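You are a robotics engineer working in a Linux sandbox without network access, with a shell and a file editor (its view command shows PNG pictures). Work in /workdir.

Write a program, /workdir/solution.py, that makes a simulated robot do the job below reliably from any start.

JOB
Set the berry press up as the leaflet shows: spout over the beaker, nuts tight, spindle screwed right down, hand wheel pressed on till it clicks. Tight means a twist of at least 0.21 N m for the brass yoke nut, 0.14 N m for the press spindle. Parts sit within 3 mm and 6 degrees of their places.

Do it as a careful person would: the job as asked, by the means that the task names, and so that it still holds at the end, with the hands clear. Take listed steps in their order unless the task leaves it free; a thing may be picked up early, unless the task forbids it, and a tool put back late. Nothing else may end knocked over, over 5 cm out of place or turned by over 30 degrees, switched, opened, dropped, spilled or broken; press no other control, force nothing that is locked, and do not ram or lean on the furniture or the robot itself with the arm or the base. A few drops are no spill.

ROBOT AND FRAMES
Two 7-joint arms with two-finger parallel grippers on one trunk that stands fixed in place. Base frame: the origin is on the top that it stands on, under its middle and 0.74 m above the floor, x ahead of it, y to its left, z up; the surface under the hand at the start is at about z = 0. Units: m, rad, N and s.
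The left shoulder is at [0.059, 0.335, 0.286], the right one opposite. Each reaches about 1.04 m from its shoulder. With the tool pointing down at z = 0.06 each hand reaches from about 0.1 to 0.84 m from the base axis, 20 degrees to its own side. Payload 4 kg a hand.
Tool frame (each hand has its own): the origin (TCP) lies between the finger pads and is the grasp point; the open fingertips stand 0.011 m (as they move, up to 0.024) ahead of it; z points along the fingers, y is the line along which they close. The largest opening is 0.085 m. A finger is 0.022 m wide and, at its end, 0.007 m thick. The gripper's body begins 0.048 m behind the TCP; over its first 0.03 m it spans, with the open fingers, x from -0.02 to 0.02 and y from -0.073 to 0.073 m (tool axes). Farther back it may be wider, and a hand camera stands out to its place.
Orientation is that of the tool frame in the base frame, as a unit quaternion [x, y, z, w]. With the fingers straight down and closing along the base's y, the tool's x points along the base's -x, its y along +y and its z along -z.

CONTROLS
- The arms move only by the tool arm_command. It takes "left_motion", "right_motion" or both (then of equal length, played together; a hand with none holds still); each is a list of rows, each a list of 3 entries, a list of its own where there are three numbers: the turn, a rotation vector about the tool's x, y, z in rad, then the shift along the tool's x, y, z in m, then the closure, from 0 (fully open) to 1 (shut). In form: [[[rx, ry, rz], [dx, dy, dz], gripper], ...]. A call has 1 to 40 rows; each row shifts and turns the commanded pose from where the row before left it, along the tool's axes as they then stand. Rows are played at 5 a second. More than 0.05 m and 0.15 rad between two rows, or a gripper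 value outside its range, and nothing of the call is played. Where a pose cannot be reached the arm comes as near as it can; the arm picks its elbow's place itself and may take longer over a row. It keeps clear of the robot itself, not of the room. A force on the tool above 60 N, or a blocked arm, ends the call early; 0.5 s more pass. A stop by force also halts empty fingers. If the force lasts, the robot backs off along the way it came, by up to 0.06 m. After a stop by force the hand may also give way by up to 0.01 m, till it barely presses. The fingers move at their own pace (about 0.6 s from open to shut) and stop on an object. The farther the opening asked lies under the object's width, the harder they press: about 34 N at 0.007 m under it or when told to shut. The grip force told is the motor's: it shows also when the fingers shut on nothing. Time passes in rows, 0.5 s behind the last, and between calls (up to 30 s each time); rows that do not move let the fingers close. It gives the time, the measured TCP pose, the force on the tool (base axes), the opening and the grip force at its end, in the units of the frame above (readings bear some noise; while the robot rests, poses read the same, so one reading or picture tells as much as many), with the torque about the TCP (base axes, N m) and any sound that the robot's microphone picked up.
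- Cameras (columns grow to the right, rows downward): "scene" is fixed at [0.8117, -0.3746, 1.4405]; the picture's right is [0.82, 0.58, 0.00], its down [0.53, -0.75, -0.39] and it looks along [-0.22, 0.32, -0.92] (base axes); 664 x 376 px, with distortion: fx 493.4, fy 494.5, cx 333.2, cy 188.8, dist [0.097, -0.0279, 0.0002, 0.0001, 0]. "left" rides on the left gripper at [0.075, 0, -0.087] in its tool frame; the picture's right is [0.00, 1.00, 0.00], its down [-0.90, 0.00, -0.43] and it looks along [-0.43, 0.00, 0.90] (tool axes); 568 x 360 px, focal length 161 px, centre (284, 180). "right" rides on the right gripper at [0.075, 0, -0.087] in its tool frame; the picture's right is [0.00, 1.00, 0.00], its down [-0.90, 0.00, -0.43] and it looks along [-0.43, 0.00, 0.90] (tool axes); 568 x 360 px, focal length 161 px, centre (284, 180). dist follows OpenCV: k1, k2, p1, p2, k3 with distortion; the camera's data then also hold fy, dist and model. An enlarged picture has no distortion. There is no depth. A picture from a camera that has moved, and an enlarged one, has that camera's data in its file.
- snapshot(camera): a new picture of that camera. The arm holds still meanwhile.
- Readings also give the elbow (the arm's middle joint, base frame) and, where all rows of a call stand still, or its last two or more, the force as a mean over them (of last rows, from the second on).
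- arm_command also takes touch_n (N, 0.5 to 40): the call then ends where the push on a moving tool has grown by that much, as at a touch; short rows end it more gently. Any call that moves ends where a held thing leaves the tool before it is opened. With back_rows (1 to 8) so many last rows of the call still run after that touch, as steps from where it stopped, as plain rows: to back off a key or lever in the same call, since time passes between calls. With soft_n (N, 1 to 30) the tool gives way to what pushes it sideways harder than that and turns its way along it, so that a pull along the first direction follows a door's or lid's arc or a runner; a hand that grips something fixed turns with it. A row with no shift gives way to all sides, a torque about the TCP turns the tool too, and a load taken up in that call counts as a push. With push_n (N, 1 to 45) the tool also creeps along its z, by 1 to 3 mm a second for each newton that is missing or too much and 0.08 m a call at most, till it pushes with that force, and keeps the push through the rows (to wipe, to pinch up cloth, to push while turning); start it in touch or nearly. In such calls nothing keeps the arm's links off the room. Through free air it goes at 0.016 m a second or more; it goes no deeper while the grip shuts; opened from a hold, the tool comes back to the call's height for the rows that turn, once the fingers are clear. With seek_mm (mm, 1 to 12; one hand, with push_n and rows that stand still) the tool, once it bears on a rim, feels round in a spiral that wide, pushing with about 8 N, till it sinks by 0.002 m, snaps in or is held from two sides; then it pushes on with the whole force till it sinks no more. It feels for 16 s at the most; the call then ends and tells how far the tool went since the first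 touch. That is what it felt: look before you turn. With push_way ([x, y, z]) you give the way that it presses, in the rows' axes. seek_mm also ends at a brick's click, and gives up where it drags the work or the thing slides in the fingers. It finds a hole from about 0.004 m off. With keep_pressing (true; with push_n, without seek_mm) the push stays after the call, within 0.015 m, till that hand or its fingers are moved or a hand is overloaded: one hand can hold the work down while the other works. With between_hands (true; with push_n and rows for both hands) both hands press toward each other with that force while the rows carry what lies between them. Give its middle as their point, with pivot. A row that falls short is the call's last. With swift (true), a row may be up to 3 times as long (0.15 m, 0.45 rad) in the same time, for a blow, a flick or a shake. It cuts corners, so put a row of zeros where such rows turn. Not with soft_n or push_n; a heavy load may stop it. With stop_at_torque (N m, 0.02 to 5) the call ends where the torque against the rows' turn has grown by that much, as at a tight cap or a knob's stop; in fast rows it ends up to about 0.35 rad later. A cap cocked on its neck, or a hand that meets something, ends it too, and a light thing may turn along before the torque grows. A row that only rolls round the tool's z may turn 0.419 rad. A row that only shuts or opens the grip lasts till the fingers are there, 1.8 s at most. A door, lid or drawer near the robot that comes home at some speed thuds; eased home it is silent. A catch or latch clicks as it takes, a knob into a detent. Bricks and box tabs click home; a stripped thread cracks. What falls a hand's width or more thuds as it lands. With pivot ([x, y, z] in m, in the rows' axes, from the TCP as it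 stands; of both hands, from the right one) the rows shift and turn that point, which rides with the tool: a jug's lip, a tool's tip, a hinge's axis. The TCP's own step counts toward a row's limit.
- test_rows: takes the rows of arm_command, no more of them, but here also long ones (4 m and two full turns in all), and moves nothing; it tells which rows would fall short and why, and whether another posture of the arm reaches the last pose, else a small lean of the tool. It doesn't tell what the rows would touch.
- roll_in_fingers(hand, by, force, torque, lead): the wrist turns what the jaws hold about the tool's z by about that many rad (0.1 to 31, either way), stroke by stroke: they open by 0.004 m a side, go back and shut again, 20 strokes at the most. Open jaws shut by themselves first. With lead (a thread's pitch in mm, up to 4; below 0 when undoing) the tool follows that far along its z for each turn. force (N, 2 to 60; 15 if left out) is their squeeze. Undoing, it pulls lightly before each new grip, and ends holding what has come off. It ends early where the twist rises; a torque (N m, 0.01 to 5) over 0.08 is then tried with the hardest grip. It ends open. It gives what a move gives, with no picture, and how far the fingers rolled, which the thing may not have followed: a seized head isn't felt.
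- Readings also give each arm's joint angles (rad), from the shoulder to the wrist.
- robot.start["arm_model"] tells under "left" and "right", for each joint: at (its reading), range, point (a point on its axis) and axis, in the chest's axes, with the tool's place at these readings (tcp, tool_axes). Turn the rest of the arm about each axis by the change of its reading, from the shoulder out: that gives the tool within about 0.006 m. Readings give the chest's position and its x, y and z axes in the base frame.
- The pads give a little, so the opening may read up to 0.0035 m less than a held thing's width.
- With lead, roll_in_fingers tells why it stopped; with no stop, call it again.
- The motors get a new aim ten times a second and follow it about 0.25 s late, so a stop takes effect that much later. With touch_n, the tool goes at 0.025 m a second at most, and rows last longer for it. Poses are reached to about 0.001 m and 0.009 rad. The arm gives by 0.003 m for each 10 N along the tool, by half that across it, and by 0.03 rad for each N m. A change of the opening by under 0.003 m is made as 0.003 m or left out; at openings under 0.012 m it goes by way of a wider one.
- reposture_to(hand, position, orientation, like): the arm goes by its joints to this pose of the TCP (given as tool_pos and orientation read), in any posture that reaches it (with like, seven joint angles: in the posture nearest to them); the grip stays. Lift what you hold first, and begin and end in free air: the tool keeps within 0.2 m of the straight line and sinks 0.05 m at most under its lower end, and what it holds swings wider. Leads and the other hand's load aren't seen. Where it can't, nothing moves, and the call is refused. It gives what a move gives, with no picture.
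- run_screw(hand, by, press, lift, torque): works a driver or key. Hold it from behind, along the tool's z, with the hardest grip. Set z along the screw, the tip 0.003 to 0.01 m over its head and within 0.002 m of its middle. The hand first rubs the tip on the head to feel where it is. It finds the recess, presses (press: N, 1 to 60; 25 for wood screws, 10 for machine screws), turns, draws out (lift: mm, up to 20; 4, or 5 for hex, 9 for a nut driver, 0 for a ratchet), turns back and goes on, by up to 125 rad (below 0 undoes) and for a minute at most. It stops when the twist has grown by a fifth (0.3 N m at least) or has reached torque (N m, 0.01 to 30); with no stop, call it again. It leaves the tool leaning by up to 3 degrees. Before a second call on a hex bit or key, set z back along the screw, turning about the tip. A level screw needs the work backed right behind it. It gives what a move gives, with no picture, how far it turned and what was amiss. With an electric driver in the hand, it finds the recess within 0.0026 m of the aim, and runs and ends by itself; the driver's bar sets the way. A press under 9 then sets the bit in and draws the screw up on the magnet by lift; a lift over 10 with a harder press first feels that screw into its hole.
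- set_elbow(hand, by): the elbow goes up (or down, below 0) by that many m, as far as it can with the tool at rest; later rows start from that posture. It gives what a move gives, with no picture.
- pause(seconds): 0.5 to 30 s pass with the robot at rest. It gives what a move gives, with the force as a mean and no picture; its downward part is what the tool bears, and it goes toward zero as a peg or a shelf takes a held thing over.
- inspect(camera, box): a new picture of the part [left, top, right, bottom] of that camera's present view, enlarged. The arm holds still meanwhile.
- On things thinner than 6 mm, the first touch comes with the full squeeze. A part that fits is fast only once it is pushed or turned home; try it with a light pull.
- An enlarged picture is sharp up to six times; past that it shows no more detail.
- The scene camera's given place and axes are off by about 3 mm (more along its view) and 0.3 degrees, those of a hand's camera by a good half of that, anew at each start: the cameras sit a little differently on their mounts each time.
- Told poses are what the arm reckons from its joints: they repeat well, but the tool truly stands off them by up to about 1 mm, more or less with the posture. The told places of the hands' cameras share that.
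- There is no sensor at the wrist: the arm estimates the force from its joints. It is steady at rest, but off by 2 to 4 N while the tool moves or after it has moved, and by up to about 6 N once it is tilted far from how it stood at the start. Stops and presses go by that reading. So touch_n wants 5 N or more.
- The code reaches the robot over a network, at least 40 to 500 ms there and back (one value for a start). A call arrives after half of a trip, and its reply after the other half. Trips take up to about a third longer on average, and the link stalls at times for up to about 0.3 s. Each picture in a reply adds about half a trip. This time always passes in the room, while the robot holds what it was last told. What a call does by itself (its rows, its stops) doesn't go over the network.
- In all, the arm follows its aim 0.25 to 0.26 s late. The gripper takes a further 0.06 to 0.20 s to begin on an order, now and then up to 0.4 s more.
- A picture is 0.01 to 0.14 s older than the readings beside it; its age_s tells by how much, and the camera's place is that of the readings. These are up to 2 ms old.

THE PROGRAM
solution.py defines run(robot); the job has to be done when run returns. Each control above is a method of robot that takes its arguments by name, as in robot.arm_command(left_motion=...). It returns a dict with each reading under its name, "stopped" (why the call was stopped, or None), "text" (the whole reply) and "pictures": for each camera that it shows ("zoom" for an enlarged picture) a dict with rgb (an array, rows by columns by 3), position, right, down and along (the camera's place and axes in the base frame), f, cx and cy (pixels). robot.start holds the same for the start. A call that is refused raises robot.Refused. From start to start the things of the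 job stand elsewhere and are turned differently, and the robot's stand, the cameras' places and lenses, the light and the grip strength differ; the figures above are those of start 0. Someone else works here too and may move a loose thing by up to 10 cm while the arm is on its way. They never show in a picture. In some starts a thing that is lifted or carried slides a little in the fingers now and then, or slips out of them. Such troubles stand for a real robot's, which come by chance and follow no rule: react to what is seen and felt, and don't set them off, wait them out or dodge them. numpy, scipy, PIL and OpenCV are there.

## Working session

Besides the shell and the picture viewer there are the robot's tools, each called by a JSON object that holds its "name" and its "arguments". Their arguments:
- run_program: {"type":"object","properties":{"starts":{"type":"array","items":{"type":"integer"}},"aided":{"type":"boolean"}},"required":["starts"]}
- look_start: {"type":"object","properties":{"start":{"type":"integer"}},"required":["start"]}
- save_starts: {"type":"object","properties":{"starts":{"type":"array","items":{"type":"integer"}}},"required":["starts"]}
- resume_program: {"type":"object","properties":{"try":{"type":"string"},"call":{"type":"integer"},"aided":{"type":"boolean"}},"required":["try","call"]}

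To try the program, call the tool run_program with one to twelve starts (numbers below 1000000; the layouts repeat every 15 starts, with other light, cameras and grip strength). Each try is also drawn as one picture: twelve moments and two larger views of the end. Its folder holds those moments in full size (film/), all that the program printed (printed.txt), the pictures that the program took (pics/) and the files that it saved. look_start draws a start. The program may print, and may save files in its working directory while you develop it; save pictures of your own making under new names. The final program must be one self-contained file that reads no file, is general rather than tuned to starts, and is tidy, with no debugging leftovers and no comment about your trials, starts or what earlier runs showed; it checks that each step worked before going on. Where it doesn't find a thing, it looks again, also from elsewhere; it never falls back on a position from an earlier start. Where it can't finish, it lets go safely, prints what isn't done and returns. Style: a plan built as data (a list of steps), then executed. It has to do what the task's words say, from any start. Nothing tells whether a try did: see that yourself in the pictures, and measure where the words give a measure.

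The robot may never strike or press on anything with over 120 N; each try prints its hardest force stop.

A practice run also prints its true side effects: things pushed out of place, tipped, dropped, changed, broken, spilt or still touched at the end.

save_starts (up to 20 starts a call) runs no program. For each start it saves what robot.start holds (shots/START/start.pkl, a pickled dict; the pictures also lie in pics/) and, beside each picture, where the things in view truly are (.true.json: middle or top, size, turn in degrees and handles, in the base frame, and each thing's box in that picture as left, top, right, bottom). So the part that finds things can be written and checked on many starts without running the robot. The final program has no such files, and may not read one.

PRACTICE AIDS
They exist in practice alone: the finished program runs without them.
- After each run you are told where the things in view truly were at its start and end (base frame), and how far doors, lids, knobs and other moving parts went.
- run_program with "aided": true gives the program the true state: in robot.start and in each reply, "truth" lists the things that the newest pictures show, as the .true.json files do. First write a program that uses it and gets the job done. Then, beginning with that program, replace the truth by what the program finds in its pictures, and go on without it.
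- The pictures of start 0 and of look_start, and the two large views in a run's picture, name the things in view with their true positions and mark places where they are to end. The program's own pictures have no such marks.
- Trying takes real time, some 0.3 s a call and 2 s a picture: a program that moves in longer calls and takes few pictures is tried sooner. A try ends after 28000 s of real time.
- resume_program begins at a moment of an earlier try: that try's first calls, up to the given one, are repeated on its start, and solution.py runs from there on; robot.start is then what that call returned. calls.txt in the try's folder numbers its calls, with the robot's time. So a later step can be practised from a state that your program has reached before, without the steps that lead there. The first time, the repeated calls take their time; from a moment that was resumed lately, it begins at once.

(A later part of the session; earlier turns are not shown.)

```bash
cd /workdir && cat src/a_geometry.py src/b_vision.py
```

```text
"""Set up the berry press as its leaflet shows.

PLAN, at the end of the file, lists the steps; run() carries them out. The parts are found by
their colours in a survey of the table, measured by their edges from close by, measured again in
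the fingers, set down by touch and looked at once more before the next step begins.

A pose is a 4 x 4 matrix in the base frame. A part's origin is the foot of its axis, with z up.
"""
import itertools
from contextlib import suppress
from dataclasses import dataclass, field, replace
from functools import cached_property

import cv2
import numpy as np
from scipy.ndimage import gaussian_filter1d
from scipy.spatial.transform import Rotation

UP = np.array([0.0, 0.0, 1.0])


class Trouble(Exception):
    """A step did not go as it should."""


class NoRoute(Trouble):
    """An arm cannot get to where it is wanted; it has not moved."""


class Lost(Trouble):
    """A thing is not where it was, so the table has to be looked over again."""


# ---------------------------------------------------------------------------------------------
# Geometry
# ---------------------------------------------------------------------------------------------

def rigid(six):
    """Pose(s) from a shift and a rotation vector."""
    six = np.asarray(six, float)
    flat = six.reshape(-1, 6)
    poses = np.tile(np.eye(4), (len(flat), 1, 1))
    poses[:, :3, :3] = Rotation.from_rotvec(flat[:, 3:]).as_matrix()
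    poses[:, :3, 3] = flat[:, :3]
    return poses.reshape(six.shape[:-1] + (4, 4))


def at(x=0.0, y=0.0, z=0.0, yaw=0.0):
    return rigid([x, y, z, 0, 0, yaw])


def frame_from(x_axis, y_axis, z_axis, origin):
    return np.vstack([np.column_stack([x_axis, y_axis, z_axis, origin]), [0, 0, 0, 1]])


def pitched(angle):
    return rigid([0, 0, 0, 0, angle, 0])


DOWN = np.diag([1.0, -1.0, -1.0, 1.0])
inverse = np.linalg.inv
norm = np.linalg.norm


def carry(pose, points):
    """Points given in the frame(s) of pose, in the outer frame."""
    return np.asarray(points, float) @ np.swapaxes(pose[..., :3, :3], -1, -2) + pose[..., None, :3, 3]


def raised(pose, height):
    return at(z=height) @ pose


def level(pose, height):
    """The pose, brought up or down to a height."""
    return raised(pose, height - pose[2, 3])


def turn_of(pose):
    return Rotation.from_matrix(pose[..., :3, :3]).as_rotvec()


def yaw_of(pose):
    return np.arctan2(pose[..., 1, 0], pose[..., 0, 0])


def lean_of(pose):
    """Angle between the pose's z and the upright."""
    return float(np.arccos(np.clip(pose[2, 2], -1, 1)))


def wrap(angle):
    return (angle + np.pi) % (2 * np.pi) - np.pi


def span(half, step):
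    count = int(round(half / step))
    return np.arange(-count, count + 1) * step


def grid(*axes):
    return np.stack(np.meshgrid(*axes, indexing="ij"), -1).reshape(-1, len(axes)).astype(float)


def lattice(**ranges):
    """Shifts and turns, as rows of six, from the values that some of x, y, z, rx, ry and rz are to take."""
    return grid(*[ranges.get(name, [0]) for name in ("x", "y", "z", "rx", "ry", "rz")])


def outside(*gaps):
    """Signed distance to a solid, from the signed gaps to its faces."""
    gaps = np.array(gaps)
    return norm(np.maximum(gaps, 0), axis=0) + np.minimum(gaps.max(0), 0)


def drum(radius, z0, z1, x=0.0, y=0.0, bore=-1.0):
    """Signed distance to a cylinder, or a tube, along z."""
    def distance(p):
        r = np.hypot(p[..., 0] - x, p[..., 1] - y)
        return outside(np.maximum(r - radius, bore - r), np.maximum(z0 - p[..., 2], p[..., 2] - z1))
    return distance


def brick(x0, x1, y0, y1, z0, z1):
    """Signed distance to a box."""
    def distance(p):
        return outside(*np.moveaxis(np.maximum([x0, y0, z0] - p, p - [x1, y1, z1]), -1, 0))
    return distance


def rod(start, end, radius):
    """Signed distance to a rod with round ends."""
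    def distance(p):
        share = np.clip((p - start) @ (end - start) / (norm(end - start) ** 2 + 1e-12), 0, 1)
        return norm(p - start - share[..., None] * (end - start), axis=-1) - radius
    return distance


# ---------------------------------------------------------------------------------------------
# Pictures, and fitting a part's edges to them
# ---------------------------------------------------------------------------------------------

def ring(radius, z, x=0.0, y=0.0, count=48, arc=(0, 360)):
    """Edge points (place and direction) on a level circle."""
    a = np.radians(arc[0] + (arc[1] - arc[0]) * (np.arange(count) + 0.5) / count)
    return np.c_[x + radius * np.cos(a), y + radius * np.sin(a), z + 0 * a, -np.sin(a), np.cos(a), 0 * a]


def stroke(start, end, count=12):
    """Edge points on a straight line."""
    way = np.subtract(end, start)
    return np.c_[np.linspace(start, end, count), np.tile(way / norm(way), (count, 1))]


def border(x0, x1, y0, y1, z, step=0.005):
    """Edge points on a level rectangle."""
    corners = np.array([[x0, y0, z], [x1, y0, z], [x1, y1, z], [x0, y1, z], [x0, y0, z]])
    return np.vstack([stroke(a, b, int(norm(b - a) / step) + 3)[1:-1] for a, b in zip(corners, corners[1:])])


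def facing(eye, radius, z, count=12):
    """Edge points on that arc of a level circle about z which faces eye."""
    middle = np.degrees(np.arctan2(eye[1], eye[0]))
    half = 0.85 * np.degrees(np.arccos(min(1.0, radius / np.hypot(eye[0], eye[1]))))
    return ring(radius, z, count=count if half > 35 else 0, arc=(middle - half, middle + half))


def flanks(eye, radius, z0, z1, count=10, x=0.0):
    """Edge points on the outline of a cylinder along z, as it looks from eye."""
    off = np.arccos(min(1.0, radius / np.hypot(eye[0] - x, eye[1])))
    sides = np.arctan2(eye[1], eye[0] - x) + np.array([-off, off])
    return np.vstack([stroke([x + radius * np.cos(a), radius * np.sin(a), z0],
                             [x + radius * np.cos(a), radius * np.sin(a), z1], count if off > 0.6 else 0)
                      for a in sides])


def along(grain, ways):
    """How well a picture's grain runs along some unit directions (-1 to 1)."""
    return grain[..., 0] * (ways[..., 0] ** 2 - ways[..., 1] ** 2) + grain[..., 1] * 2 * ways[..., 0] * ways[..., 1]


class View:
    """A picture, with the pose of its camera (x right, y down, z ahead)."""

    def __init__(self, picture, camera=None, tool=None, opening=0.0, screens=()):
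        self.rgb = np.asarray(picture["rgb"])
        self.focal = np.array([picture["f"], picture.get("fy", picture["f"])])
        self.centre = np.array([picture["cx"], picture["cy"]]) - 0.5
        self.bend = picture.get("dist", (0.0, 0.0))[:2]
        self.size = np.array(self.rgb.shape[1::-1])
        if camera is None:
            camera = frame_from(*[picture[k] for k in ("right", "down", "along", "position")])
        self.camera, self.tool, self.opening = camera, tool, opening
        self.screen(screens)

    @cached_property
    def tones(self):
        return np.sqrt(self.rgb.astype(np.float32))

    @cached_property
    def blueness(self):
        logs = np.log(cv2.GaussianBlur(self.rgb.astype(np.float32), (0, 0), 1.0) + 12)
        return logs[..., 2] - logs[..., 0]

    @cached_property
    def grain(self):
        """At each pixel, the direction of the edge there, as the cosine and sine of twice its angle."""
        smooth = cv2.GaussianBlur(self.tones, (0, 0), 1.0)
        gx, gy = (cv2.Sobel(smooth, cv2.CV_32F, *order, scale=1 / 8) for order in ((1, 0), (0, 1)))
        power = (gx ** 2 + gy ** 2).sum(2) + 0.12 ** 2
        return np.dstack([(gy ** 2 - gx ** 2).sum(2), -2 * (gx * gy).sum(2)]) / power[..., None]

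    def pixels(self, points):
        """Pixels of points given in the camera's frame."""
        plane = points[..., :2] / np.maximum(points[..., 2:], 1e-3)
        if self.bend[0]:
            r2 = np.minimum((plane ** 2).sum(-1, keepdims=True), 1.5)
            plane = plane * (1 + self.bend[0] * r2 + self.bend[1] * r2 ** 2)
        return self.centre + self.focal * plane

    @cached_property
    def rays(self):
        """Unit rays (camera's frame) through the middles of squares of 4 x 4 pixels."""
        spots = np.dstack(np.meshgrid(*[np.arange(1.5, size, 4) for size in self.size]))
        plane = (spots - self.centre) / self.focal
        plane /= 1 + self.bend[0] * (plane ** 2).sum(2, keepdims=True)
        rays = np.dstack([plane, np.ones(plane.shape[:2])])
        return rays / norm(rays, axis=2, keepdims=True)

    def screen(self, things):
        """Take note of things that stand in the way of the view."""
        rays = self.rays @ self.camera[:3, :3].T
        eye = self.camera[:3, 3]
        depths = [thing.depths(eye, rays) for thing in things if thing.distance(eye) > 0.01]
        self.depths = np.min(depths, axis=0) if depths else None

    def unscreened(self, points):
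        """Which points (camera's frame) are in the picture and not behind a thing."""
        spots = self.pixels(points)
        seen = ((spots > 2) & (spots < self.size - 3)).all(-1)
        if self.depths is not None:
            columns, rows = np.moveaxis(np.clip(spots, 0, self.size - 1).astype(int) // 4, -1, 0)
            seen &= self.depths[rows, columns] > norm(points, axis=-1) - 0.006
        return seen

    def shows(self, points):
        """Which points (camera's frame) are in the picture and neither behind a thing nor behind the hand."""
        seen = self.unscreened(points)
        if self.tool is not None:
            mount = inverse(self.tool) @ self.camera
            eye, rays = mount[:3, 3], points @ mount[:3, :3].T + 1e-9
            for low, high in hand_boxes(self.opening):
                first, last = (low - eye) / rays, (high - eye) / rays
                enter, leave = np.minimum(first, last).max(-1), np.maximum(first, last).min(-1)
                seen &= (enter > leave) | (enter > 1) | (leave < 0)
        return seen

    def sample(self, image, spots):
        """Values of an image at rows and columns of pixels; nothing beyond its border."""
        spots = np.clip(spots, -9, 9999).astype(np.float32)
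        return cv2.remap(image, spots[..., 0], spots[..., 1], cv2.INTER_LINEAR)

    def outline(self, relative, edges):
        """Pixels and unit directions of edge points, for pose(s) relative to the camera."""
        spots = self.pixels(carry(relative, edges[:, :3]))
        ways = self.pixels(carry(relative, edges[:, :3] + 1e-3 * edges[:, 3:])) - spots
        return spots, ways / (norm(ways, axis=-1, keepdims=True) + 1e-9)

    def agreement(self, relative, edges, blur):
        """For each of many poses, how well the picture's edges run along the model's (-1 to 1)."""
        depth = carry(relative[len(relative) // 2], edges[:, :3])[:, 2].mean()
        grain = cv2.GaussianBlur(self.grain, (0, 0), max(0.8, blur * self.focal[0] / depth))
        scores = []
        for chunk in np.array_split(relative, len(relative) // 2000 + 1):
            spots, ways = self.outline(chunk, edges)
            scores.append(along(self.sample(grain, spots), ways).mean(1))
        return np.concatenate(scores)

    def find_edges(self, relative, edges, reach):
        """The picture's edge near each model point: pixel, normal, metres a pixel, found or not."""
        spots, ways = self.outline(relative, edges)
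        normals = ways[:, ::-1] * [1, -1]
        scale = carry(relative, edges[:, :3])[:, 2] / self.focal[0]
        wide = np.maximum(reach / scale, 1.5)
        steps = span(wide.max() + 3, 0.5)
        lines = spots[:, None] + steps[:, None] * normals[:, None]
        profile = sum(self.sample(self.tones, lines + side * ways[:, None]) for side in (-1.5, 0, 1.5))
        slope = norm(gaussian_filter1d(profile, 1.6, axis=1, order=1), axis=2)
        before, here, after = slope[:, :-2], slope[:, 1:-1], slope[:, 2:]
        away = steps[1:-1] / wide[:, None]
        peak = (here >= before) & (here > after) & (here > 0.12) & (abs(away) < 1)
        best = (peak * np.sqrt(here) * (1 - 0.6 * away ** 2)).argmax(1)
        pick = np.arange(len(spots)), best
        fine = 0.25 * (before[pick] - after[pick]) / (before[pick] - 2 * here[pick] + after[pick] - 1e-9)
        spots = spots + (steps[1:-1][best] + np.clip(fine, -0.5, 0.5))[:, None] * normals
        grain = sum(self.sample(self.grain, (spots + side * ways)[None])[0] for side in (-2, 0, 2))
        return spots, normals, scale, peak[pick] & (along(grain, ways) > 0.7 * norm(grain, axis=1) + 0.1)


def visible_edges(view, relative, model):
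    edges = model(inverse(relative)[:3, 3])
    return edges[view.shows(carry(relative, edges[:, :3]))]


def fit_edges(views, model, relatives, leeway, trials=None, reach=0.0012):
    """Fit the edges of a model to some views.

    relatives(x) gives the model's pose in each view's camera for the unknowns x, which are expected
    to lie within leeway of zero. The fit begins at the best few of the trials. Returns x and the share
    of the model's visible edges that the pictures bear out.
    """
    trials = np.zeros((1, 6)) if trials is None else trials
    scores = np.zeros(len(trials))
    for view, first, many in zip(views, relatives(np.zeros(6)), relatives(trials)):
        edges = visible_edges(view, first, model)
        if len(edges) and len(trials) > 1:
            scores += view.agreement(many, edges[::len(edges) // 120 + 1], reach / 2)
    fits = []
    while len(fits) < 4 and scores.max() > -np.inf and not any(support > 0.8 for _, support in fits):
        start = trials[scores.argmax()]
        fits.append(settle(views, model, relatives, np.asarray(leeway, float), start.copy(), reach))
        scores[norm((trials - start) * [1, 1, 1, 0.06, 0.06, 0.06], axis=1) < 2 * reach] = -np.inf
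    return fits[int(np.argmax([support - 0.02 * rank for rank, (_, support) in enumerate(fits)]))]


def settle(views, model, relatives, leeway, x, reach):
    """Draw the model's edges, from x on, to the nearest edges of the pictures."""
    free = np.flatnonzero(leeway)
    nudges = np.vstack([np.zeros(len(x)), 1e-5 * np.eye(len(x))[free]])
    support = 0.0
    for width in reach * np.array([1.3, 1.0, 0.7, 0.5, 0.4]):
        sets = [visible_edges(view, relative, model) for view, relative in zip(views, relatives(x))]
        if min(len(edges) for edges in sets) < 10:
            return x, 0.0
        found = [view.find_edges(relative, edges, width)
                 for view, relative, edges in zip(views, relatives(x), sets)]
        for _ in range(4):
            rows, weights, good = [], [], []
            for view, many, edges, (spots, normals, scale, real) in zip(
                    views, relatives(x + nudges), sets, found):
                gaps = ((view.pixels(carry(many, edges[:, :3])) - spots) * normals).sum(-1) * scale
                slack = np.maximum(width / 3, 0.5 * scale)
                rows.append(gaps.T)
                weights.append(real / (1 + (gaps[0] / slack) ** 2) * 12 / len(edges) / 1.5e-4 ** 2)
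                good.append(real & (abs(gaps[0]) < np.maximum(3e-4, 0.8 * scale)))
            rows, weights = np.vstack(rows), np.concatenate(weights)
            slopes = (rows[:, 1:] - rows[:, :1]) / 1e-5
            stiff = leeway[free] ** -2
            x[free] -= np.linalg.solve(slopes.T * weights @ slopes + np.diag(stiff),
                                       slopes.T * weights @ rows[:, 0] + stiff * x[free])
            support = float(np.concatenate(good).mean())
    return x, support


def fit_pose(views, model, guess, leeway, trials=None, axes=None, reach=0.0012):
    """The pose near guess that the views bear out best; the unknowns are shifts and turns in axes."""
    axes = guess if axes is None else axes
    rest = inverse(axes) @ guess
    leads = [inverse(view.camera) @ axes for view in views]
    x, support = fit_edges(views, model, lambda x: [lead @ rigid(x) @ rest for lead in leads],
                           leeway, trials, reach)
    return axes @ rigid(x) @ rest, support
```

```bash
cd /workdir && cat src/c_parts.py
```

```text
# ---------------------------------------------------------------------------------------------
# The parts: their shapes, their looks and how they can be held
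# ---------------------------------------------------------------------------------------------

POST_X = 0.078
BEAKER_Y = -0.088
SPINDLE_BALANCE = 0.065
TILTS = np.radians([0, 3, -3, 10, -10, 20, -20, 30, -30, 38, -38, 45, -45, 52, -52])
ALL_ROUND = np.radians(np.arange(0, 360, 15))


def fingertip(opening):
    """How far the fingertips stand ahead of the TCP."""
    return np.sqrt(0.0571 ** 2 - (opening / 2 - 0.0054) ** 2) - 0.0324


@dataclass
class Grip:
    """The tool's pose in a part's frame, the width gripped, and the opening before and after."""
    pose: np.ndarray
    width: float
    gap: float
    cost: float = 0.0
    seats: bool = True


def pinches(height, width, gap, y=0.0, xs=(0,), yaws=(0,), tilts=TILTS, **more):
    """Grips from above, upright or tilted, whose pads come down to height."""
    return [Grip(at(yaw=yaw) @ at(x, y, height + 0.008 * np.cos(tilt) + 0.011 * abs(np.sin(tilt)), flip)
                 @ pitched(tilt) @ DOWN @ at(z=0.008 - fingertip(width)), width, gap, abs(tilt) + 15 * abs(x), **more)
            for tilt in tilts for x in xs for yaw in yaws for flip in ((0, np.pi) if y else (0,))]


def disc(radius, bore=0.0):
    points = grid(span(radius, 0.002), span(radius, 0.002))
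    return points[(norm(points, axis=1) <= radius) & (norm(points, axis=1) >= bore)]


def patch(x0, x1, y0, y1, mirrored=(1, 1)):
    points = grid(np.arange(x0, x1 + 1e-6, 0.002), np.arange(y0, y1 + 1e-6, 0.002))
    return np.vstack([points, points * mirrored])


@dataclass(eq=False)
class Kind:
    """A kind of thing.

    solids: signed distances that fill it. edges(eye): its edge points as they look from eye.
    looks: the colours that it shows from above, as (colours, height, points).
    turns: the yaws that leave it as it is. sure: the share of its edges that a picture has to bear out.
    """
    name: str
    radius: float
    height: float
    solids: list
    edges: object = None
    looks: list = field(default_factory=list)
    turns: np.ndarray = field(default_factory=lambda: np.zeros(1))
    grips: list = field(default_factory=list)
    sure: float = 0.48

    @property
    def round(self):
        return len(self.turns) > 4

    def distance(self, points):
        return np.min([solid(points) for solid in self.solids], axis=0)

    def sits(self, pose, seat):
        """Whether a pose is as good as the seat."""
        error = inverse(seat) @ pose
        turn = 0.0 if self.round else wrap(yaw_of(error) * len(self.turns)) / len(self.turns)
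        return norm(error[:2, 3]) < 0.0025 and abs(error[2, 3]) < 0.003 and max(lean_of(error), abs(turn)) < 0.07

    @cached_property
    def balls(self):
        """Balls (x, y, z, radius) that fill it."""
        points = grid(span(self.radius, 0.003), span(self.radius, 0.003), np.arange(0.003, self.height, 0.003))
        depth = -self.distance(points)
        points, sizes, balls = points[depth > 0], np.maximum(depth[depth > 0], 0.003), []
        while len(points):
            best = sizes.argmax()
            balls.append([*points[best], sizes[best]])
            apart = norm(points - points[best], axis=1) > sizes[best] + 0.009
            points, sizes = points[apart], sizes[apart]
        return np.array(balls)


@dataclass(eq=False)
class Thing:
    kind: Kind
    pose: np.ndarray
    fitted: bool = False
    examined: bool = False
    beneath: "Thing" = None
    missed_at: list = field(default_factory=list)

    def distance(self, points):
        return self.kind.distance((points - self.pose[:3, 3]) @ self.pose[:3, :3])

    def missed(self, words):
        """Note that it was sought here in vain; gives the trouble to raise."""
        self.missed_at.append(self.pose[:3, 3])
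        return Lost(words)

    def doubts(self, pose):
        """How often it was sought in vain at about this pose."""
        return sum(norm(pose[:3, 3] - spot) < 0.015 for spot in self.missed_at)

    def depths(self, eye, rays):
        """How far each ray from eye goes till it meets the thing."""
        flat = rays.reshape(-1, 3)
        far, going = np.zeros(len(flat)), np.arange(len(flat))
        while len(going):
            gaps = self.distance(eye + far[going, None] * flat[going])
            far[going] += gaps
            going = going[(gaps > 0.003) & (far[going] < 2.0)]
        return far.reshape(rays.shape[:-1])

    def points(self, edges=None):
        """Its edge points in the base frame, as they look from aslant above."""
        return carry(self.pose, (edges or self.kind.edges)(np.array([0.2, 0.0, 0.4]))[:, :3])


def base_edges(eye):
    sides = [stroke([s * x0, y0, 0.0135], [s * x1, y1, 0.0135], 10) for s in (1, -1)
             for x0, y0, x1, y1 in ((0.094, -0.044, 0.094, 0.05), (0.04, -0.048, 0.09, -0.048),
                                    (0.04, 0.054, 0.09, 0.054), (0.0353, -0.054, 0.0353, -0.12))]
    return np.vstack([*sides, stroke([-0.031, -0.124, 0.0135], [0.031, -0.124, 0.0135], 10)])


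def skeleton_edges(eye):
    """The frame's edges that still show when the press is built up."""
    return np.vstack([base_edges(eye), *[flanks(eye, 0.007, 0.12, 0.195, 8, x) for x in (POST_X, -POST_X)]])


def ring_edges(eye):
    return np.vstack([ring(0.0279, 0.0224, y=BEAKER_Y), ring(0.0306, 0.0224, y=BEAKER_Y)])


def pedestal_edges(eye):
    return np.vstack([ring(0.0456, 0.086), ring(0.0404, 0.086)])


def stud_edges(eye, x):
    return np.vstack([ring(0.003, 0.2315, x, count=16), flanks(eye, 0.004, 0.219, 0.229, 6, x)])


def post_edges(eye):
    return np.vstack([edges for x in (POST_X, -POST_X) for edges in (
        stud_edges(eye, x), ring(0.007, 0.2005, x, count=20), flanks(eye, 0.007, 0.17, 0.197, 6, x))])


def yoke_end_edges(side):
    """The edges that show where a stud stands out of the yoke."""
    x = side * POST_X
    sides = [stroke([x - side * 0.02, y, 0.216], [x + side * 0.014, y, 0.216], 6) for y in (-0.0148, 0.0148)]
    return lambda eye: np.vstack([stud_edges(eye, x), stud_edges(eye, x), *sides])


def spout_edges(eye):
    return np.vstack([stroke([x, -0.061, 0.0259], [x, -0.077, 0.0259], 10) for x in (-0.0105, -0.0084, 0.0084, 0.0105)])


def rim_edges(eye):
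    return np.vstack([ring(0.0555, 0.031, arc=(-70, 250)), ring(0.0525, 0.031, arc=(-70, 250))])


def yoke_edges(eye):
    holes = [ring(0.0046, 0.016, x, count=14) for x in (POST_X, -POST_X)]
    return np.vstack([border(-0.0957, 0.0957, -0.0148, 0.0148, 0.016, 0.007), *holes, bush_edges(eye)])


def bush_edges(eye):
    return np.vstack([ring(0.0145, 0.022, count=24), ring(0.0095, 0.022, count=24)])


def spindle_radius(stations):
    return np.select([stations < 0.028, stations < 0.078], [0.0055, 0.0068], 0.0133)


def spindle_edges(eye):
    circles = (0.0055, 0.003), (0.0055, 0.0277), (0.0138, 0.078), (0.0138, 0.0935), (0.0115, 0.096)
    return np.vstack([flanks(eye, 0.0055, 0.004, 0.026), flanks(eye, 0.0138, 0.079, 0.093, 7),
                      facing(eye, 0.003, 0.0, 5), *[facing(eye, radius, z, 7) for radius, z in circles]])


def spindle_outline(eye):
    return np.vstack([flanks(eye, 0.0055, 0.002, 0.027, 6), flanks(eye, 0.007, 0.031, 0.074), facing(eye, 0.0055, 0, 4),
                      flanks(eye, 0.0138, 0.08, 0.094, 5), facing(eye, 0.0138, 0.078, 7), facing(eye, 0.0125, 0.095, 7)])


def head_edges(eye):
    return np.vstack([ring(0.0115, 0.096, count=24), ring(0.0138, 0.0935, count=24),
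                      flanks(eye, 0.0138, 0.079, 0.093, 5), facing(eye, 0.0138, 0.078, 8)])


def rim_of_basket(eye):
    return np.vstack([ring(0.0411, 0.075), ring(0.0372, 0.075)])


def knob_edges(eye):
    return np.vstack([ring(0.011, 0.026, count=20), ring(0.009, 0.028, count=20)])


def leaflet_point(x, share):
    """The point of the leaflet's sheet that lies a share of the way up."""
    return [x, -0.0965 + 0.15 * share, 0.265 * share]


def leaflet_row(colours, share, x0, x1):
    _, y, z = leaflet_point(0, share)
    return colours, z, patch(x0, x1, y - 0.004, y + 0.004)


def leaflet_edges(eye):
    uprights = [stroke(leaflet_point(x, 0.05), leaflet_point(x, 0.9), 20) for x in (-0.21, -0.1, 0, 0.1, 0.21)]
    levels = [stroke(leaflet_point(-0.2, up), leaflet_point(0.2, up), 24) for up in (0.015, 0.335, 0.62, 1)]
    return np.vstack(uprights + levels)


def leaflet_wedge(p):
    return outside(abs(p[..., 0]) - 0.21, p[..., 2] - 0.265, 0.492 * p[..., 2] - 0.87 * (p[..., 1] + 0.0965)) - 0.004


INK = "red brown black brass wood"
GROUND = "table shade"

LEAFLET = Kind(
    "leaflet", 0.23, 0.265, [leaflet_wedge], leaflet_edges,
    [(GROUND, 0.0, patch(-0.2, 0.2, -0.125, -0.11)), (GROUND, 0.0, patch(0.225, 0.24, -0.09, -0.03, (-1, 1))),
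     leaflet_row("pale", 0.04, -0.2, 0.1), leaflet_row("pale", 0.33, -0.2, 0.08), leaflet_row("pale", 0.6, -0.2, 0.2),
     leaflet_row("pale", 0.18, -0.13, -0.08), leaflet_row(INK, 0.21, 0.12, 0.18), leaflet_row(INK, 0.2, 0.03, 0.05)])

WALL = Kind("wall", 9.0, 9.0, [lambda p: -p[..., 1]], lambda eye: stroke([-0.5, 0, 0], [0.5, 0, 0], 100))

FRAME = Kind(
    "press frame", 0.13, 0.2315,
    [brick(-0.095, 0.095, -0.05, 0.055, 0, 0.015), brick(-0.036, 0.036, -0.125, 0, 0, 0.015),
     drum(0.031, 0, 0.0225, y=BEAKER_Y), drum(0.025, 0, 0.07), drum(0.046, 0.066, 0.086),
     *[drum(radius, 0, top, x) for x in (POST_X, -POST_X) for radius, top in ((0.007, 0.2005), (0.004, 0.2315))]],
    lambda eye: np.vstack([base_edges(eye), ring_edges(eye)[::2], pedestal_edges(eye)[::2]]),
    [("red", 0.014, patch(0.05, 0.09, -0.044, 0.05, (-1, 1))), ("red", 0.014, patch(-0.03, 0.03, -0.12, -0.05)),
     (GROUND, 0.0, patch(0.046, 0.09, -0.12, -0.06, (-1, 1))),
     (GROUND, 0.0, patch(0.104, 0.116, -0.045, 0.05, (-1, 1)))])

HOLDER = Kind(
    "spindle holder", 0.057, 0.04, [brick(-0.04, 0.04, -0.04, 0.04, 0, 0.008), drum(0.016, 0, 0.04)],
    lambda eye: np.vstack([border(-0.0398, 0.0398, -0.0398, 0.0398, 0.008), ring(0.0158, 0.04, count=24),
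                           ring(0.0074, 0.04, count=12)]),
    [("brown", 0.01, patch(-0.036, 0.036, 0.02, 0.036, (1, -1))),
     ("brown", 0.01, patch(0.02, 0.036, -0.036, 0.036, (-1, 1))),
     (GROUND, 0.0, np.vstack([patch(-0.04, 0.04, 0.046, 0.052, (1, -1)), patch(0.046, 0.052, -0.04, 0.04, (-1, 1))]))],
    np.radians([0, 90, 180, 270]))

BEAKER = Kind(
    "beaker", 0.025, 0.055, [drum(0.025, 0, 0.055)],
    lambda eye: np.vstack([ring(0.025, 0.055), ring(0.0217, 0.055), flanks(eye, 0.025, 0.005, 0.05)]),
    [("pale", 0.055, disc(0.0255, 0.021)), ("shade black", 0.055, disc(0.017)), (GROUND, 0.055, disc(0.04, 0.031))],
    ALL_ROUND, pinches(0.028, 0.0497, 0.072))

PAN = Kind(
    "juice pan", 0.083, 0.031,
    [drum(0.0555, 0, 0.031, bore=0.052), drum(0.0555, 0, 0.011), brick(-0.011, 0.011, -0.08, -0.05, 0.004, 0.026)],
    lambda eye: np.vstack([rim_edges(eye), spout_edges(eye)]),
    [("pale", 0.02, disc(0.035)), ("pale", 0.025, disc(0.054, 0.04)), ("pale", 0.02, patch(-0.008, 0.008, -0.08, -0.06)),
     (GROUND, 0.0, disc(0.078, 0.066))],
    grips=pinches(0.013, 0.0037, 0.02, 0.0545)
    + pinches(0.013, 0.0037, 0.02, 0.0545, yaws=np.radians([-120, -60, 60, 120]), seats=False))

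BASKET = Kind(
    "basket", 0.042, 0.075, [drum(0.042, 0, 0.075, bore=0.037), drum(0.04, 0, 0.05)],
    lambda eye: np.vstack([rim_of_basket(eye), flanks(eye, 0.0413, 0.005, 0.07)]),
    [("red", 0.052, disc(0.022)), ("wood table brown", 0.075, disc(0.042, 0.036)), ("brown wood", 0.06, disc(0.04, 0.03)),
     (GROUND, 0.0, disc(0.07, 0.056))],
    ALL_ROUND, pinches(0.055, 0.006, 0.022, 0.0392, tilts=TILTS[:9]), 0.42)

PLATE = Kind(
    "press plate", 0.036, 0.028, [drum(0.036, 0, 0.012), drum(0.011, 0, 0.028)],
    lambda eye: np.vstack([ring(0.036, 0.012), knob_edges(eye)]),
    [("wood", 0.012, disc(0.033, 0.022)), ("wood", 0.016, disc(0.02)), (GROUND, 0.0, disc(0.052, 0.042))],
    ALL_ROUND, pinches(0.014, 0.0221, 0.036))

BLOCK = Kind(
    "pressure block", 0.019, 0.0304, [drum(0.019, 0, 0.0304)],
    lambda eye: np.vstack([ring(0.0181, 0.03, count=36), ring(0.01, 0.0303, count=24),
                           flanks(eye, 0.019, 0.003, 0.027, 6), facing(eye, 0.019, 0.0, 8)]),
    [("brown", 0.026, disc(0.019, 0.012)), ("pale", 0.03, disc(0.008)), (GROUND, 0.0, disc(0.04, 0.03))],
    ALL_ROUND, pinches(0.015, 0.0375, 0.056))

YOKE = Kind(
    "yoke", 0.097, 0.022, [brick(-0.096, 0.096, -0.015, 0.015, 0, 0.016), drum(0.0145, 0, 0.022)], yoke_edges,
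    [("red", 0.016, patch(0.02, 0.092, -0.01, 0.01)), ("red", 0.016, patch(-0.092, -0.02, -0.01, 0.01)),
     ("brass", 0.022, disc(0.014, 0.008)), (GROUND, 0.0, patch(-0.09, 0.09, 0.024, 0.032, (1, -1)))],
    np.radians([0, 180]),
    pinches(0.003, 0.0299, 0.05) + pinches(0.003, 0.0299, 0.05, xs=(-0.06, -0.035, 0.035, 0.06), seats=False), 0.55)

NUT = Kind(
    "nut", 0.0145, 0.017, [drum(0.0145, 0, 0.017)],
    lambda eye: np.vstack([ring(0.0145, 0.017, count=36), ring(0.0044, 0.017, count=16),
                           flanks(eye, 0.0145, 0.007, 0.015, 3), facing(eye, 0.0145, 0.0051, 12)]),
    [("brass", 0.014, disc(0.013, 0.006)), (GROUND, 0.0, disc(0.03, 0.022))],
    ALL_ROUND, pinches(0.004, 0.0293, 0.048))

WHEEL = Kind(
    "hand wheel", 0.047, 0.027, [drum(0.047, 0, 0.01), drum(0.021, 0, 0.027)],
    lambda eye: np.vstack([ring(0.047, 0.0093), ring(0.04, 0.01), ring(0.021, 0.024, count=24),
                           ring(0.018, 0.027, count=24)]),
    [("black", 0.01, disc(0.047, 0.04)), ("black", 0.024, disc(0.02)), ("shade table", 0.005, disc(0.038, 0.026)),
     (GROUND, 0.0, disc(0.064, 0.054))],
    ALL_ROUND, pinches(0.012, 0.0416, 0.06))

HEAD_GRIPS = [Grip(at(z=0.086) @ pitched(angle) @ DOWN @ at(x=0.004, z=0.007 - fingertip(0.0276)), 0.0276, 0.044,
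                   abs(angle - np.pi / 4)) for angle in np.radians([45, 35, 55, 25, 65])]
SHAFT_GRIPS = [Grip(at(z=station) @ pitched(np.pi / 2) @ grip.pose, grip.width, grip.gap, grip.cost, seats=False)
               for station in (0.06, 0.045, 0.03) for grip in pinches(-0.004, 0.0131, 0.028, yaws=(0, np.pi))]
SPINDLE = Kind(
    "spindle", 0.014, 0.096, [drum(0.007, 0, 0.08), drum(0.014, 0.078, 0.096)], spindle_edges,
    [("pale", 0.012, patch(0.004, 0.076, -0.004, 0.004)), ("pale", 0.016, patch(0.08, 0.094, -0.011, 0.011)),
     ("table shade brown", 0.004, patch(0.0, 0.07, 0.013, 0.019)),
     ("table shade brown", 0.004, patch(0.0, 0.07, -0.019, -0.013)),
     ("table shade brown", 0.004, np.vstack([patch(-0.016, -0.008, -0.01, 0.01), patch(0.106, 0.114, -0.01, 0.01)]))],
    ALL_ROUND, HEAD_GRIPS + SHAFT_GRIPS, 0.42)
LYING = at(z=0.0062) @ pitched(np.radians(84.5)) @ at(yaw=np.pi)

UNSEEN_FRAME = Kind("press frame", 0.14, 0.232, [drum(0.14, 0, 0.232)])
ROBOT_FEET = Kind("robot", 0.4, 2.0, [drum(0.06, 0, 0.12), drum(0.045, 0, 2.0),
                                      drum(0.05, 0, 0.33, 0.06, 0.33), drum(0.05, 0, 0.33, 0.06, -0.33)])
```

```bash
cd /workdir && cat src/g_measure.py src/h_job.py
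```

```text
# ---------------------------------------------------------------------------------------------
# Measuring things from close by
# ---------------------------------------------------------------------------------------------

def fit_standing(views, thing, search, edges=None, turn=0.0, sink=0.0006):
    """The pose of an upright thing, within search of where it is thought to be, and how sure that is."""
    edges = edges or thing.kind.edges
    steps = span(search, max(0.001, search / 12))
    trials = lattice(x=steps, y=steps, rz=span(turn, 0.025))
    middle = thing.points(edges).mean(0) if not turn else thing.pose[:3, 3]
    return fit_pose(views, edges, thing.pose, [search, search, sink, 0, 0, turn], trials, at(*middle),
                    max(0.0012, search / 10))


def fit_seated(views, thing, edges):
    """The pose of a part that has been set on its seat."""
    if thing.kind is PAN:
        return fit_pan(views, thing, 0.004)
    return fit_standing(views, thing, 0.005, edges, 0.0 if thing.kind.round else 0.15)


def fit_fallen(views, thing, edges=None):
    """The pose of a part that may stand as it should, or have come down askew on something."""
    edges, turn = edges or thing.kind.edges, 0.0 if thing.kind.round else 0.15
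    seated = fit_seated(views, thing, edges)
    steps, tilts = span(0.021, 0.003), span(0.2, 0.2)
    trials = lattice(x=steps, y=steps, z=np.arange(-0.015, 0.034, 0.003), rx=tilts, ry=tilts, rz=span(turn, 0.15))
    axes = at(*thing.points(edges).mean(0))
    pose, _ = fit_pose(views, edges, thing.pose, [0.02, 0.02, 0.02, 0.2, 0.2, turn], trials, axes, 0.003)
    askew = fit_pose(views, edges, pose, [0.002, 0.002, 0.002, 0.05, 0.05, turn / 3], None, axes)
    return askew if askew[1] > seated[1] + 0.15 else seated


def fit_pan(views, thing, search):
    """The pan's pose, from its rim and then its spout, which a wide search looks for all round."""
    pose, _ = fit_standing(views, thing, search, rim_edges)
    turns = lattice(rz=span(np.pi if search > 0.005 else 0.12, 0.01))
    turned, spout = fit_pose(views, spout_edges, pose, [0, 0, 0, 0, 0, 0.1], turns)
    pose, support = fit_pose(views, PAN.edges, turned if spout > 0.5 else pose, [0.002, 0.002, 0.0006, 0, 0, 0.03])
    return pose, support if spout > 0.5 or search < 0.005 else 0.0


def resting(places, holder):
    """How the spindle comes to rest on the table and the holder's foot, with its middle and heading at places."""
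    stations = np.array([0.003, 0.01, 0.018, 0.026, 0.034, 0.044, 0.054, 0.062, 0.068, 0.074, 0.079, 0.086, 0.093])
    under = carry(inverse(holder.pose) @ places, np.outer(stations - 0.048, [1, 0, 0]))
    heights = spindle_radius(stations) + 0.008 * (abs(under).max(-1) < 0.0405)
    levers = stations - SPINDLE_BALANCE
    behind, ahead = levers < 0, levers > 0
    slopes = (heights[:, None, ahead] - heights[:, behind, None]) / (levers[ahead] - levers[behind, None])
    rises = (heights[:, behind, None] - slopes * levers[behind, None]).reshape(len(places), -1)
    slope = slopes.reshape(rises.shape)[np.arange(len(places)), rises.argmax(1)]
    lying = np.zeros((len(places), 6))
    lying[:, 2], lying[:, 4] = rises.max(1) + (0.048 - SPINDLE_BALANCE) * slope, np.pi / 2 - np.arctan(slope)
    return places @ rigid(lying) @ at(z=-0.048, yaw=np.pi)


def steeliness(view, relatives):
    """For each pose of the spindle, how much bluer the picture is inside its outline than just outside."""
    eye = inverse(relatives[len(relatives) // 2])[:3, 3]
    side = np.cross(UP, eye) / np.hypot(*eye[:2])
    stations = np.r_[np.linspace(0.003, 0.075, 12), 0.082, 0.087, 0.092]
    axis, radii = np.outer(stations, UP), spindle_radius(stations)
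    inner = [axis + np.outer(share * radii, side) for share in (-0.45, 0, 0.45)]
    outer = [axis + np.outer(sign * (radii + 0.004), side) for sign in (-1, 1)]
    outer += [np.outer([-wide, 0, wide], side) + z * UP for wide, z in ((0.0, -0.005), (0.008, 0.104))]
    inner, outer = (view.sample(view.blueness, view.pixels(carry(relatives, np.vstack(points)))).mean(1)
                    for points in (inner, outer))
    return inner - outer


def fit_lying(views, thing, search):
    """The pose of the spindle as it lies, by its colour and then by its edges; a wide search tries it both ways round."""
    def place_of(pose):
        return at(*carry(pose, [[0, 0, 0.048]])[0, :2], 0, np.arctan2(pose[1, 2], pose[0, 2]))

    steps = span(search, max(0.001, search / 8))
    moves = rigid(lattice(x=steps, y=steps, rz=span(22 * search, max(0.02, 2.5 * search))))
    fits = []
    for turn in (0, np.pi) if search > 0.01 else (0,):
        poses = resting(place_of(thing.pose) @ at(yaw=turn) @ moves, thing.beneath)
        scores = np.zeros(len(poses))
        for view in views:
            relatives = inverse(view.camera) @ poses
            edges = visible_edges(view, relatives[len(poses) // 2], spindle_outline)
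            if len(edges):
                scores += 0.6 * view.agreement(relatives, edges, search / 16) + 2 * steeliness(view, relatives)
        fits.append((poses[scores.argmax()], scores.max() / len(views)))
    pose, support = max(fits, key=lambda fit: fit[1])
    trials = lattice(x=span(0.005, 0.0005), y=span(0.001, 0.0005), z=span(0.001, 0.001), rz=span(0.02, 0.02))
    return fit_pose(views, spindle_edges, pose, [0.003, 0.001, 0.0006, 0, 0.006, 0.015], trials,
                    raised(place_of(pose), 0.011), 0.001)[0], support


def fit_loose(views, thing, search):
    if thing.kind is PAN:
        return fit_pan(views, thing, search)
    if thing.kind is SPINDLE and lean_of(thing.pose) > 1:
        return fit_lying(views, thing, search)
    if thing.kind is SPINDLE:
        return fit_standing(views, thing, search, head_edges)
    return fit_standing(views, thing, search, turn=0 if thing.kind.round else 10 * search)


def locate(views, thing, search):
    """Put a loose thing's pose right from some views."""
    pose, support = fit_loose(views, thing, search)
    if support < thing.kind.sure:
        raise thing.missed(f"the {thing.kind.name} is not where it was seen")
    thing.pose = pose


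def fit_load(view, load):
    """The pose of a thing between the pads: where it was, or slid and swung a little."""
    pads = view.tool @ at(z=fingertip(view.opening) - 0.008)
    turn = 0.09 if load.kind is PAN else 0.0
    snug = fit_pose([view], load.kind.edges, load.pose, [0.001, 0.0004, 0.0004, 0.005, 0.01, 0.01 + turn],
                    lattice(x=span(0.002, 0.001), rz=span(turn, 0.01)), pads)
    steps = span(0.012, 0.001)
    slid = fit_pose([view], load.kind.edges, snug[0] if snug[1] > 0.4 else load.pose,
                    [0.004, 0.0004, 0.004, 0.02, 0.08, 0.02 + turn],
                    lattice(x=steps, z=steps[::2], ry=span(0.2, 0.04)), pads)
    return slid if slid[1] > snug[1] + 0.08 else snug


def measure_load(arm):
    """Find how the load sits in the fingers; tells whether it was found."""
    load = arm.load
    pose, support = fit_load(arm.look(load.points(), 0.013), load)
    if support >= load.kind.sure:
        load.pose, arm.held = pose, inverse(arm.pose) @ pose
    return support >= load.kind.sure


# ---------------------------------------------------------------------------------------------
# The job: what is known of the table, and the skills that the steps are made of
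# ---------------------------------------------------------------------------------------------

PARTS = {"frame": FRAME, "yoke": YOKE, "basket": BASKET, "wheel": WHEEL, "pan": PAN, "holder": HOLDER, "plate": PLATE,
         "block": BLOCK, "beaker": BEAKER, "first nut": NUT, "second nut": NUT, "spindle": SPINDLE}
SURVEY_SPOTS = [(0.24, 0.1), (0.4, 0.36), (0.55, 0.12), (0.82, 0.08)]


class Job:
    def __init__(self, robot):
        self.start = robot.start
        self.readings = dict(robot.start)
        self.arms = [Arm(robot, self.readings, name) for name in ("left", "right")]
        self.room = Room(self.arms)
        self.parts = {name: Thing(kind, at(x=9.0)) for name, kind in PARTS.items()}
        self.parts["spindle"].beneath = self.parts["holder"]
        self.leaflet, self.wall = Thing(LEAFLET, np.eye(4)), Thing(WALL, np.eye(4))
        self.fixtures = [Thing(ROBOT_FEET, np.eye(4)), self.leaflet, self.wall]
        self.free_ground = np.zeros((0, 3))
        self.barred = []
        self.dice = np.random.default_rng(0)

    # Getting to know the table

    def get_ready(self):
        """Find the wall and the tall things before anything moves, then look the table over."""
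        pictures = self.start["pictures"]
        uncalibrated = [arm for arm in self.arms if not arm.calibrate(pictures[arm.name])]
        views = [arm.view(pictures[arm.name]) for arm in self.arms]
        survey = Survey(views + [View(pictures["scene"])])
        bodies = [arm.body() for arm in self.arms]
        survey.leave_out(bodies)
        self.leaflet.pose = survey.find_leaflet()
        survey.leave_out(bodies + [self.leaflet])
        self.wall.pose = survey.find_wall(self.leaflet.pose)
        frame, _ = next(survey.candidates(FRAME, self.fixtures, 1))
        self.room.things = self.fixtures + [Thing(UNSEEN_FRAME, frame)]
        for arm in self.arms:
            self.room.choose_rest(arm, frame)
        self.rest()
        for arm in uncalibrated:
            arm.calibrate(arm.call("snapshot", camera=arm.name)["pictures"][arm.name])
        self.survey(views)

    def rest(self, *arms):
        for arm in arms or sorted(self.arms, key=lambda arm: -norm(arm.present() - arm.rest)):
            if norm(arm.present() - arm.rest) > 0.02:
                self.room.travel(arm, arm.rest)
                arm.unwind()

    def survey(self, views, jitter=0.0):
        """Add views of the whole table to those given, and find the frame and all that is still loose."""
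        for arm in self.arms:
            arm.set_fingers(FULL_OPENING, wait=False)
            for x, y in SURVEY_SPOTS + self.dice.uniform(-jitter, jitter, (len(SURVEY_SPOTS), 2)):
                spot = np.array([x, arm.side * y, 0.0])
                stances = self.room.viewpoints(arm, spot, 0.42)
                if stances and min(thing.distance(spot) for thing in self.fixtures) > 0.03:
                    with suppress(NoRoute):
                        self.room.travel(arm, stances[0][1])
                        views.append(arm.look())
            self.rest(arm)
        self.find_parts(Survey(views + [View(arm.call("snapshot", camera="scene")["pictures"]["scene"])]))

    def find_parts(self, survey):
        survey.leave_out([self.leaflet])
        self.wall.pose = survey.find_wall(self.leaflet.pose)
        self.find_frame(survey)
        press = [thing for thing in self.parts.values() if thing.fitted]
        survey.leave_out([self.leaflet] + press)
        found = self.fixtures + press
        for thing in self.parts.values():
            if not thing.fitted:
                thing.pose, thing.examined = survey.find(thing, found), False
                views = survey.nearest(thing.pose, thing.kind.edges)
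                if thing.kind is PAN and views:
                    thing.pose = level(fit_pan(views, thing, 0.003)[0], 0.0)
                found.append(thing)
        self.room.things = found
        spots = grid(np.arange(0.2, 0.8, 0.03), span(0.54, 0.03), [0])
        around = spots[:, None] + ring(0.08, 0, count=12)[:, :3]
        self.free_ground = spots[survey.share(GROUND, around).mean(1) > 0.6]

    def find_frame(self, survey):
        """Find the frame; if it has been moved since, what is fitted to it has gone along."""
        frame = self.parts["frame"]
        if not frame.fitted:
            frame.pose, frame.fitted = survey.find(frame, self.fixtures), True
            frame.pose, _ = survey.follow_frame(frame)
            return
        pose, support = survey.follow_frame(frame)
        shift = pose @ inverse(frame.pose)
        if support > 0.27 and norm(pose[:3, 3] - frame.pose[:3, 3]) + 0.1 * abs(yaw_of(shift)) > 0.006:
            for thing in self.parts.values():
                if thing.fitted:
                    thing.pose = shift @ thing.pose

    def look_round(self, spot, distance, points=None):
        """Two views of a spot from different sides, by the hand that gets at it best."""
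        arm, stances = min(((arm, self.room.viewpoints(arm, spot, distance)) for arm in self.arms),
                           key=lambda pair: pair[1][4][0] if len(pair[1]) > 4 else np.inf)
        if not stances:
            return []
        eyes = (tool_pose([stance for _, stance in stances]) @ LENS)[:, :3, 3]
        costs = np.array([cost for cost, _ in stances]) + self.dice.uniform(0, 0.15, len(stances))
        pairs = np.add.outer(costs, costs) - 12 * np.minimum(norm(eyes[:, None] - eyes, axis=2), 0.13)
        views = []
        arm.set_fingers(FULL_OPENING, wait=False)
        for index in np.unravel_index(pairs.argmin(), pairs.shape):
            with suppress(NoRoute):
                self.room.travel(arm, stances[index][1])
                views.append(arm.look(points, 0.02))
        self.rest(arm)
        return views

    def examine(self, thing):
        """Measure a thing that may lean on another, and that other, from two sides."""
        other, spot = thing.beneath, thing.points().mean(0)
        near = other and norm(other.pose[:3, 3] - spot) < 0.11
        views = self.look_round(spot, 0.2, np.vstack([thing.points(), other.points()]) if near else thing.points())
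        if not views:
            raise thing.missed(f"no hand can look at the {thing.kind.name}")
        if near:
            pose, support = fit_standing(views, other, 0.01, turn=0.15)
            other.pose = pose if support > 0.4 else other.pose
        if lean_of(thing.pose) < 1:
            thing.pose, _ = fit_fallen(views, thing)
        locate(views, thing, 0.016)
        thing.examined = True

    def free_spots(self, thing, count=12):
        """Free places on the table for a thing, roomy and handy ones first."""
        spots = self.free_ground
        others = [other for other in self.room.things if other is not thing]
        room = np.min([other.distance(spots + [0, 0, z]) for other in others for z in (0.008, 0.08)], axis=0)
        room -= max(thing.kind.radius, thing.kind.height / 2)
        reach = np.min([abs(norm(spots[:, :2] - arm.shoulder[:2], axis=1) - 0.48) for arm in self.arms], axis=0)
        merit = np.minimum(room, 0.08) - 0.15 * reach - 0.06 * norm(spots - thing.pose[:3, 3], axis=1)
        chosen = []
        for index in np.argsort(-merit):
            if room[index] > 0.02 and all(norm(spots[index] - spot) > 0.05 for spot in chosen):
                chosen.append(spots[index])
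        return np.array(chosen[:count]).reshape(-1, 3)

    # Taking and letting go

    def hover(self, arm, grasp):
        arm.set_fingers(FULL_OPENING, wait=False)
        self.room.travel(arm, arm.within_reach(arm.stance(grasp @ at(z=-HOVER))))

    def take(self, way, thing):
        arm, grip = way.arm, way.grip
        self.barred.append(way.grasp(thing))
        self.hover(arm, way.grasp(thing))
        locate([arm.look(thing.points(), 0.02)], thing, 0.008 if thing.examined else 0.016)
        if self.room.costs(arm, way.grasp(thing)[None], grip.gap, self.room.obstacles(arm, thing), least=0) == np.inf:
            raise Trouble(f"the {thing.kind.name} needs another grip")
        arm.grip = grip
        arm.set_fingers(grip.gap, wait=False)
        arm.withdraw(way.grasp(thing) @ at(z=-0.035))
        locate([arm.look(thing.points(), 0.006)], thing, 0.004)
        arm.glide(way.grasp(thing), 0.004, slack=0.0006, touch_n=10)
        arm.set_fingers(0)
        if not arm.holds():
            raise Lost(f"the fingers missed the {thing.kind.name}")
        self.barred.pop()
        arm.load, arm.held, thing.fitted, thing.missed_at = thing, inverse(grip.pose), False, []
        arm.withdraw(raised(arm.pose, HOVER), 0.008)

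    @staticmethod
    def let_go(arm):
        arm.load = arm.grip = None
        arm.set_fingers(min(arm.opening + 0.011, FULL_OPENING))
        arm.withdraw(arm.pose @ at(z=-0.05), 0.008)

    def lay_down(self, arm, goal):
        """Set what an arm holds on the table."""
        thing = arm.load
        self.room.travel(arm, arm.within_reach(arm.stance(raised(goal, HOVER) @ inverse(arm.held))))
        measure_load(arm)
        arm.glide(raised(goal, 0.012) @ inverse(arm.held), 0.012)
        arm.sink(0.016)
        self.let_go(arm)
        thing.pose, thing.examined = goal, False

    # Fitting a part to the press

    def peek(self, arm, over, base, mark):
        """Go beside the stance over a seat, and measure the seat past the load."""
        points = base.points(mark)
        turns = np.radians(np.arange(0, 360, 30))
        stances = over + np.array([[far * np.cos(turn), far * np.sin(turn), up, 0, 0, 0]
                                   for far in (0.04, 0.07, 0.1) for turn in turns for up in (0.0, 0.03, 0.07, 0.12)])
        poses = tool_pose(stances)
        rays = (poses @ arm.lens)[:, :3, 3] - points.mean(0)
        outline = self.room.outline(arm.opening, arm.load, arm.held)
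        gap = self.room.clearance(placed(poses, outline), self.room.obstacles(arm))
        merit = (arm.would_see(poses, points[::len(points) // 40 + 1]) - 1.5 * norm(rays, axis=1)
                 + rays[:, 2] / norm(rays, axis=1) - 0.5 * norm(stances - over, axis=1)
                 - 9 * (gap < 0.014) - 9 * (arm.ease(stances) < 0.002))
        turn = 0.05 if base.kind is FRAME and np.ptp(points, axis=0).max() > 0.1 else 0.0
        for _ in range(3):
            best = merit.argmax()
            merit -= 0.5 * (norm(stances - stances[best], axis=1) < 0.06)
            with suppress(NoRoute):
                self.room.travel(arm, stances[best])
                pose, support = fit_standing([arm.look(points, 0.01, [arm.load])], base, 0.007, mark, turn)
                if support >= base.kind.sure:
                    base.pose = level(pose, base.pose[2, 3])
                    return
        raise Lost(f"the place for the {arm.load.kind.name} is not where it was")

    def stand_over(self, thing, grips, mark, stroke=0.0):
        """Bring a hand down to one of the grips on a part that is on the press, with room to roll by stroke."""
        for arm in sorted(self.arms, key=lambda arm: norm(arm.pose[:3, 3] - thing.pose[:3, 3])):
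            planner = Planner(self.room, thing)
            costs = planner.costs(arm, thing.pose, grips)
            poses = thing.pose @ planner.turns @ np.array([grip.pose for grip in grips])[:, None]
            for pose in self.barred:
                costs += norm(poses - pose, axis=(2, 3)) < 0.8
            if costs.min() < np.inf:
                break
            self.rest(arm)
        else:
            raise Trouble(f"no hand can get at the {thing.kind.name}")
        best = np.unravel_index(costs.argmin(), costs.shape)
        grip, grasp = grips[best[0]], inverse(thing.pose) @ poses[best]
        self.barred.append(poses[best])
        self.hover(arm, raised(poses[best], -0.04))
        arm.reposture(self.room.postures(arm, arm.angles, self.room.obstacles(arm), stroke)[0])
        pose, support = fit_standing([arm.look(thing.points(mark), 0.01)], thing, 0.005, mark)
        if support < thing.kind.sure:
            raise Lost(f"the {thing.kind.name} is not where it was put")
        thing.pose = level(pose, thing.pose[2, 3])
        arm.grip = grip
        arm.set_fingers(grip.gap, wait=False)
        arm.withdraw(thing.pose @ grasp @ at(z=-0.025))
        arm.glide(thing.pose @ grasp, 0.004, slack=0.0005, touch_n=10)
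        return arm

    @staticmethod
    def check_seat(arm, thing, seat, edges=None):
        """Look whether a part that was let go sits where it should."""
        thing.pose = seat
        view = arm.look(thing.points(edges), 0.01)
        pose, support = fit_seated([view], thing, edges)
        if support < thing.kind.sure or not thing.kind.sits(pose, seat):
            raise Lost(f"the {thing.kind.name} does not seem to sit in its place")
        thing.pose, thing.fitted = level(pose, seat[2, 3]), True

    # When a step has gone wrong

    def free_hands(self):
        """Set down what a hand still holds, and bring both hands out of the way."""
        for arm in self.arms:
            if arm.load:
                self.lay_down(arm, self.place_for_load(arm))
            elif arm.grip:
                self.let_go(arm)
        self.rest()

    def place_for_load(self, arm):
        thing = arm.load
        ground = at(x=-0.048) @ LYING if thing.kind is SPINDLE else np.eye(4)
        goals = np.array([at(*spot, yaw=yaw) @ ground for spot in self.free_spots(thing) for yaw in ALL_ROUND[::2]])
        costs = self.room.costs(arm, goals.reshape(-1, 4, 4) @ inverse(arm.held), arm.grip.gap,
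                                self.room.obstacles(arm), (0, 0.03), (0.03,))
        if not np.isfinite(costs).any():
            raise Trouble(f"there is no place to set the {thing.kind.name} down")
        return goals[(costs + 0.003 * np.arange(len(costs))).argmin()]

    def search_seat(self, thing, seat, edges):
        """Look for a part that was last known over its seat; tells whether it is on or about it."""
        if norm(thing.pose[:2, 3] - seat[:2, 3]) > 0.05 or len(thing.missed_at) > 1:
            return False
        thing.pose = seat
        views = self.look_round(thing.points(edges).mean(0), 0.2, thing.points(edges))
        pose, support = fit_fallen(views, thing, edges) if views else (seat, 0.0)
        if support >= 0.5:
            thing.fitted = thing.kind.sits(pose, seat)
            thing.pose = at(*pose[:2, 3], seat[2, 3], yaw_of(pose)) if thing.fitted else pose
        return support >= 0.5

    def search_table(self, thing):
        """Look again at the table, and most closely about where a thing was."""
        self.survey(self.look_round(thing.pose[:3, 3] * [1, 1, 0], 0.36), jitter=0.04)
```

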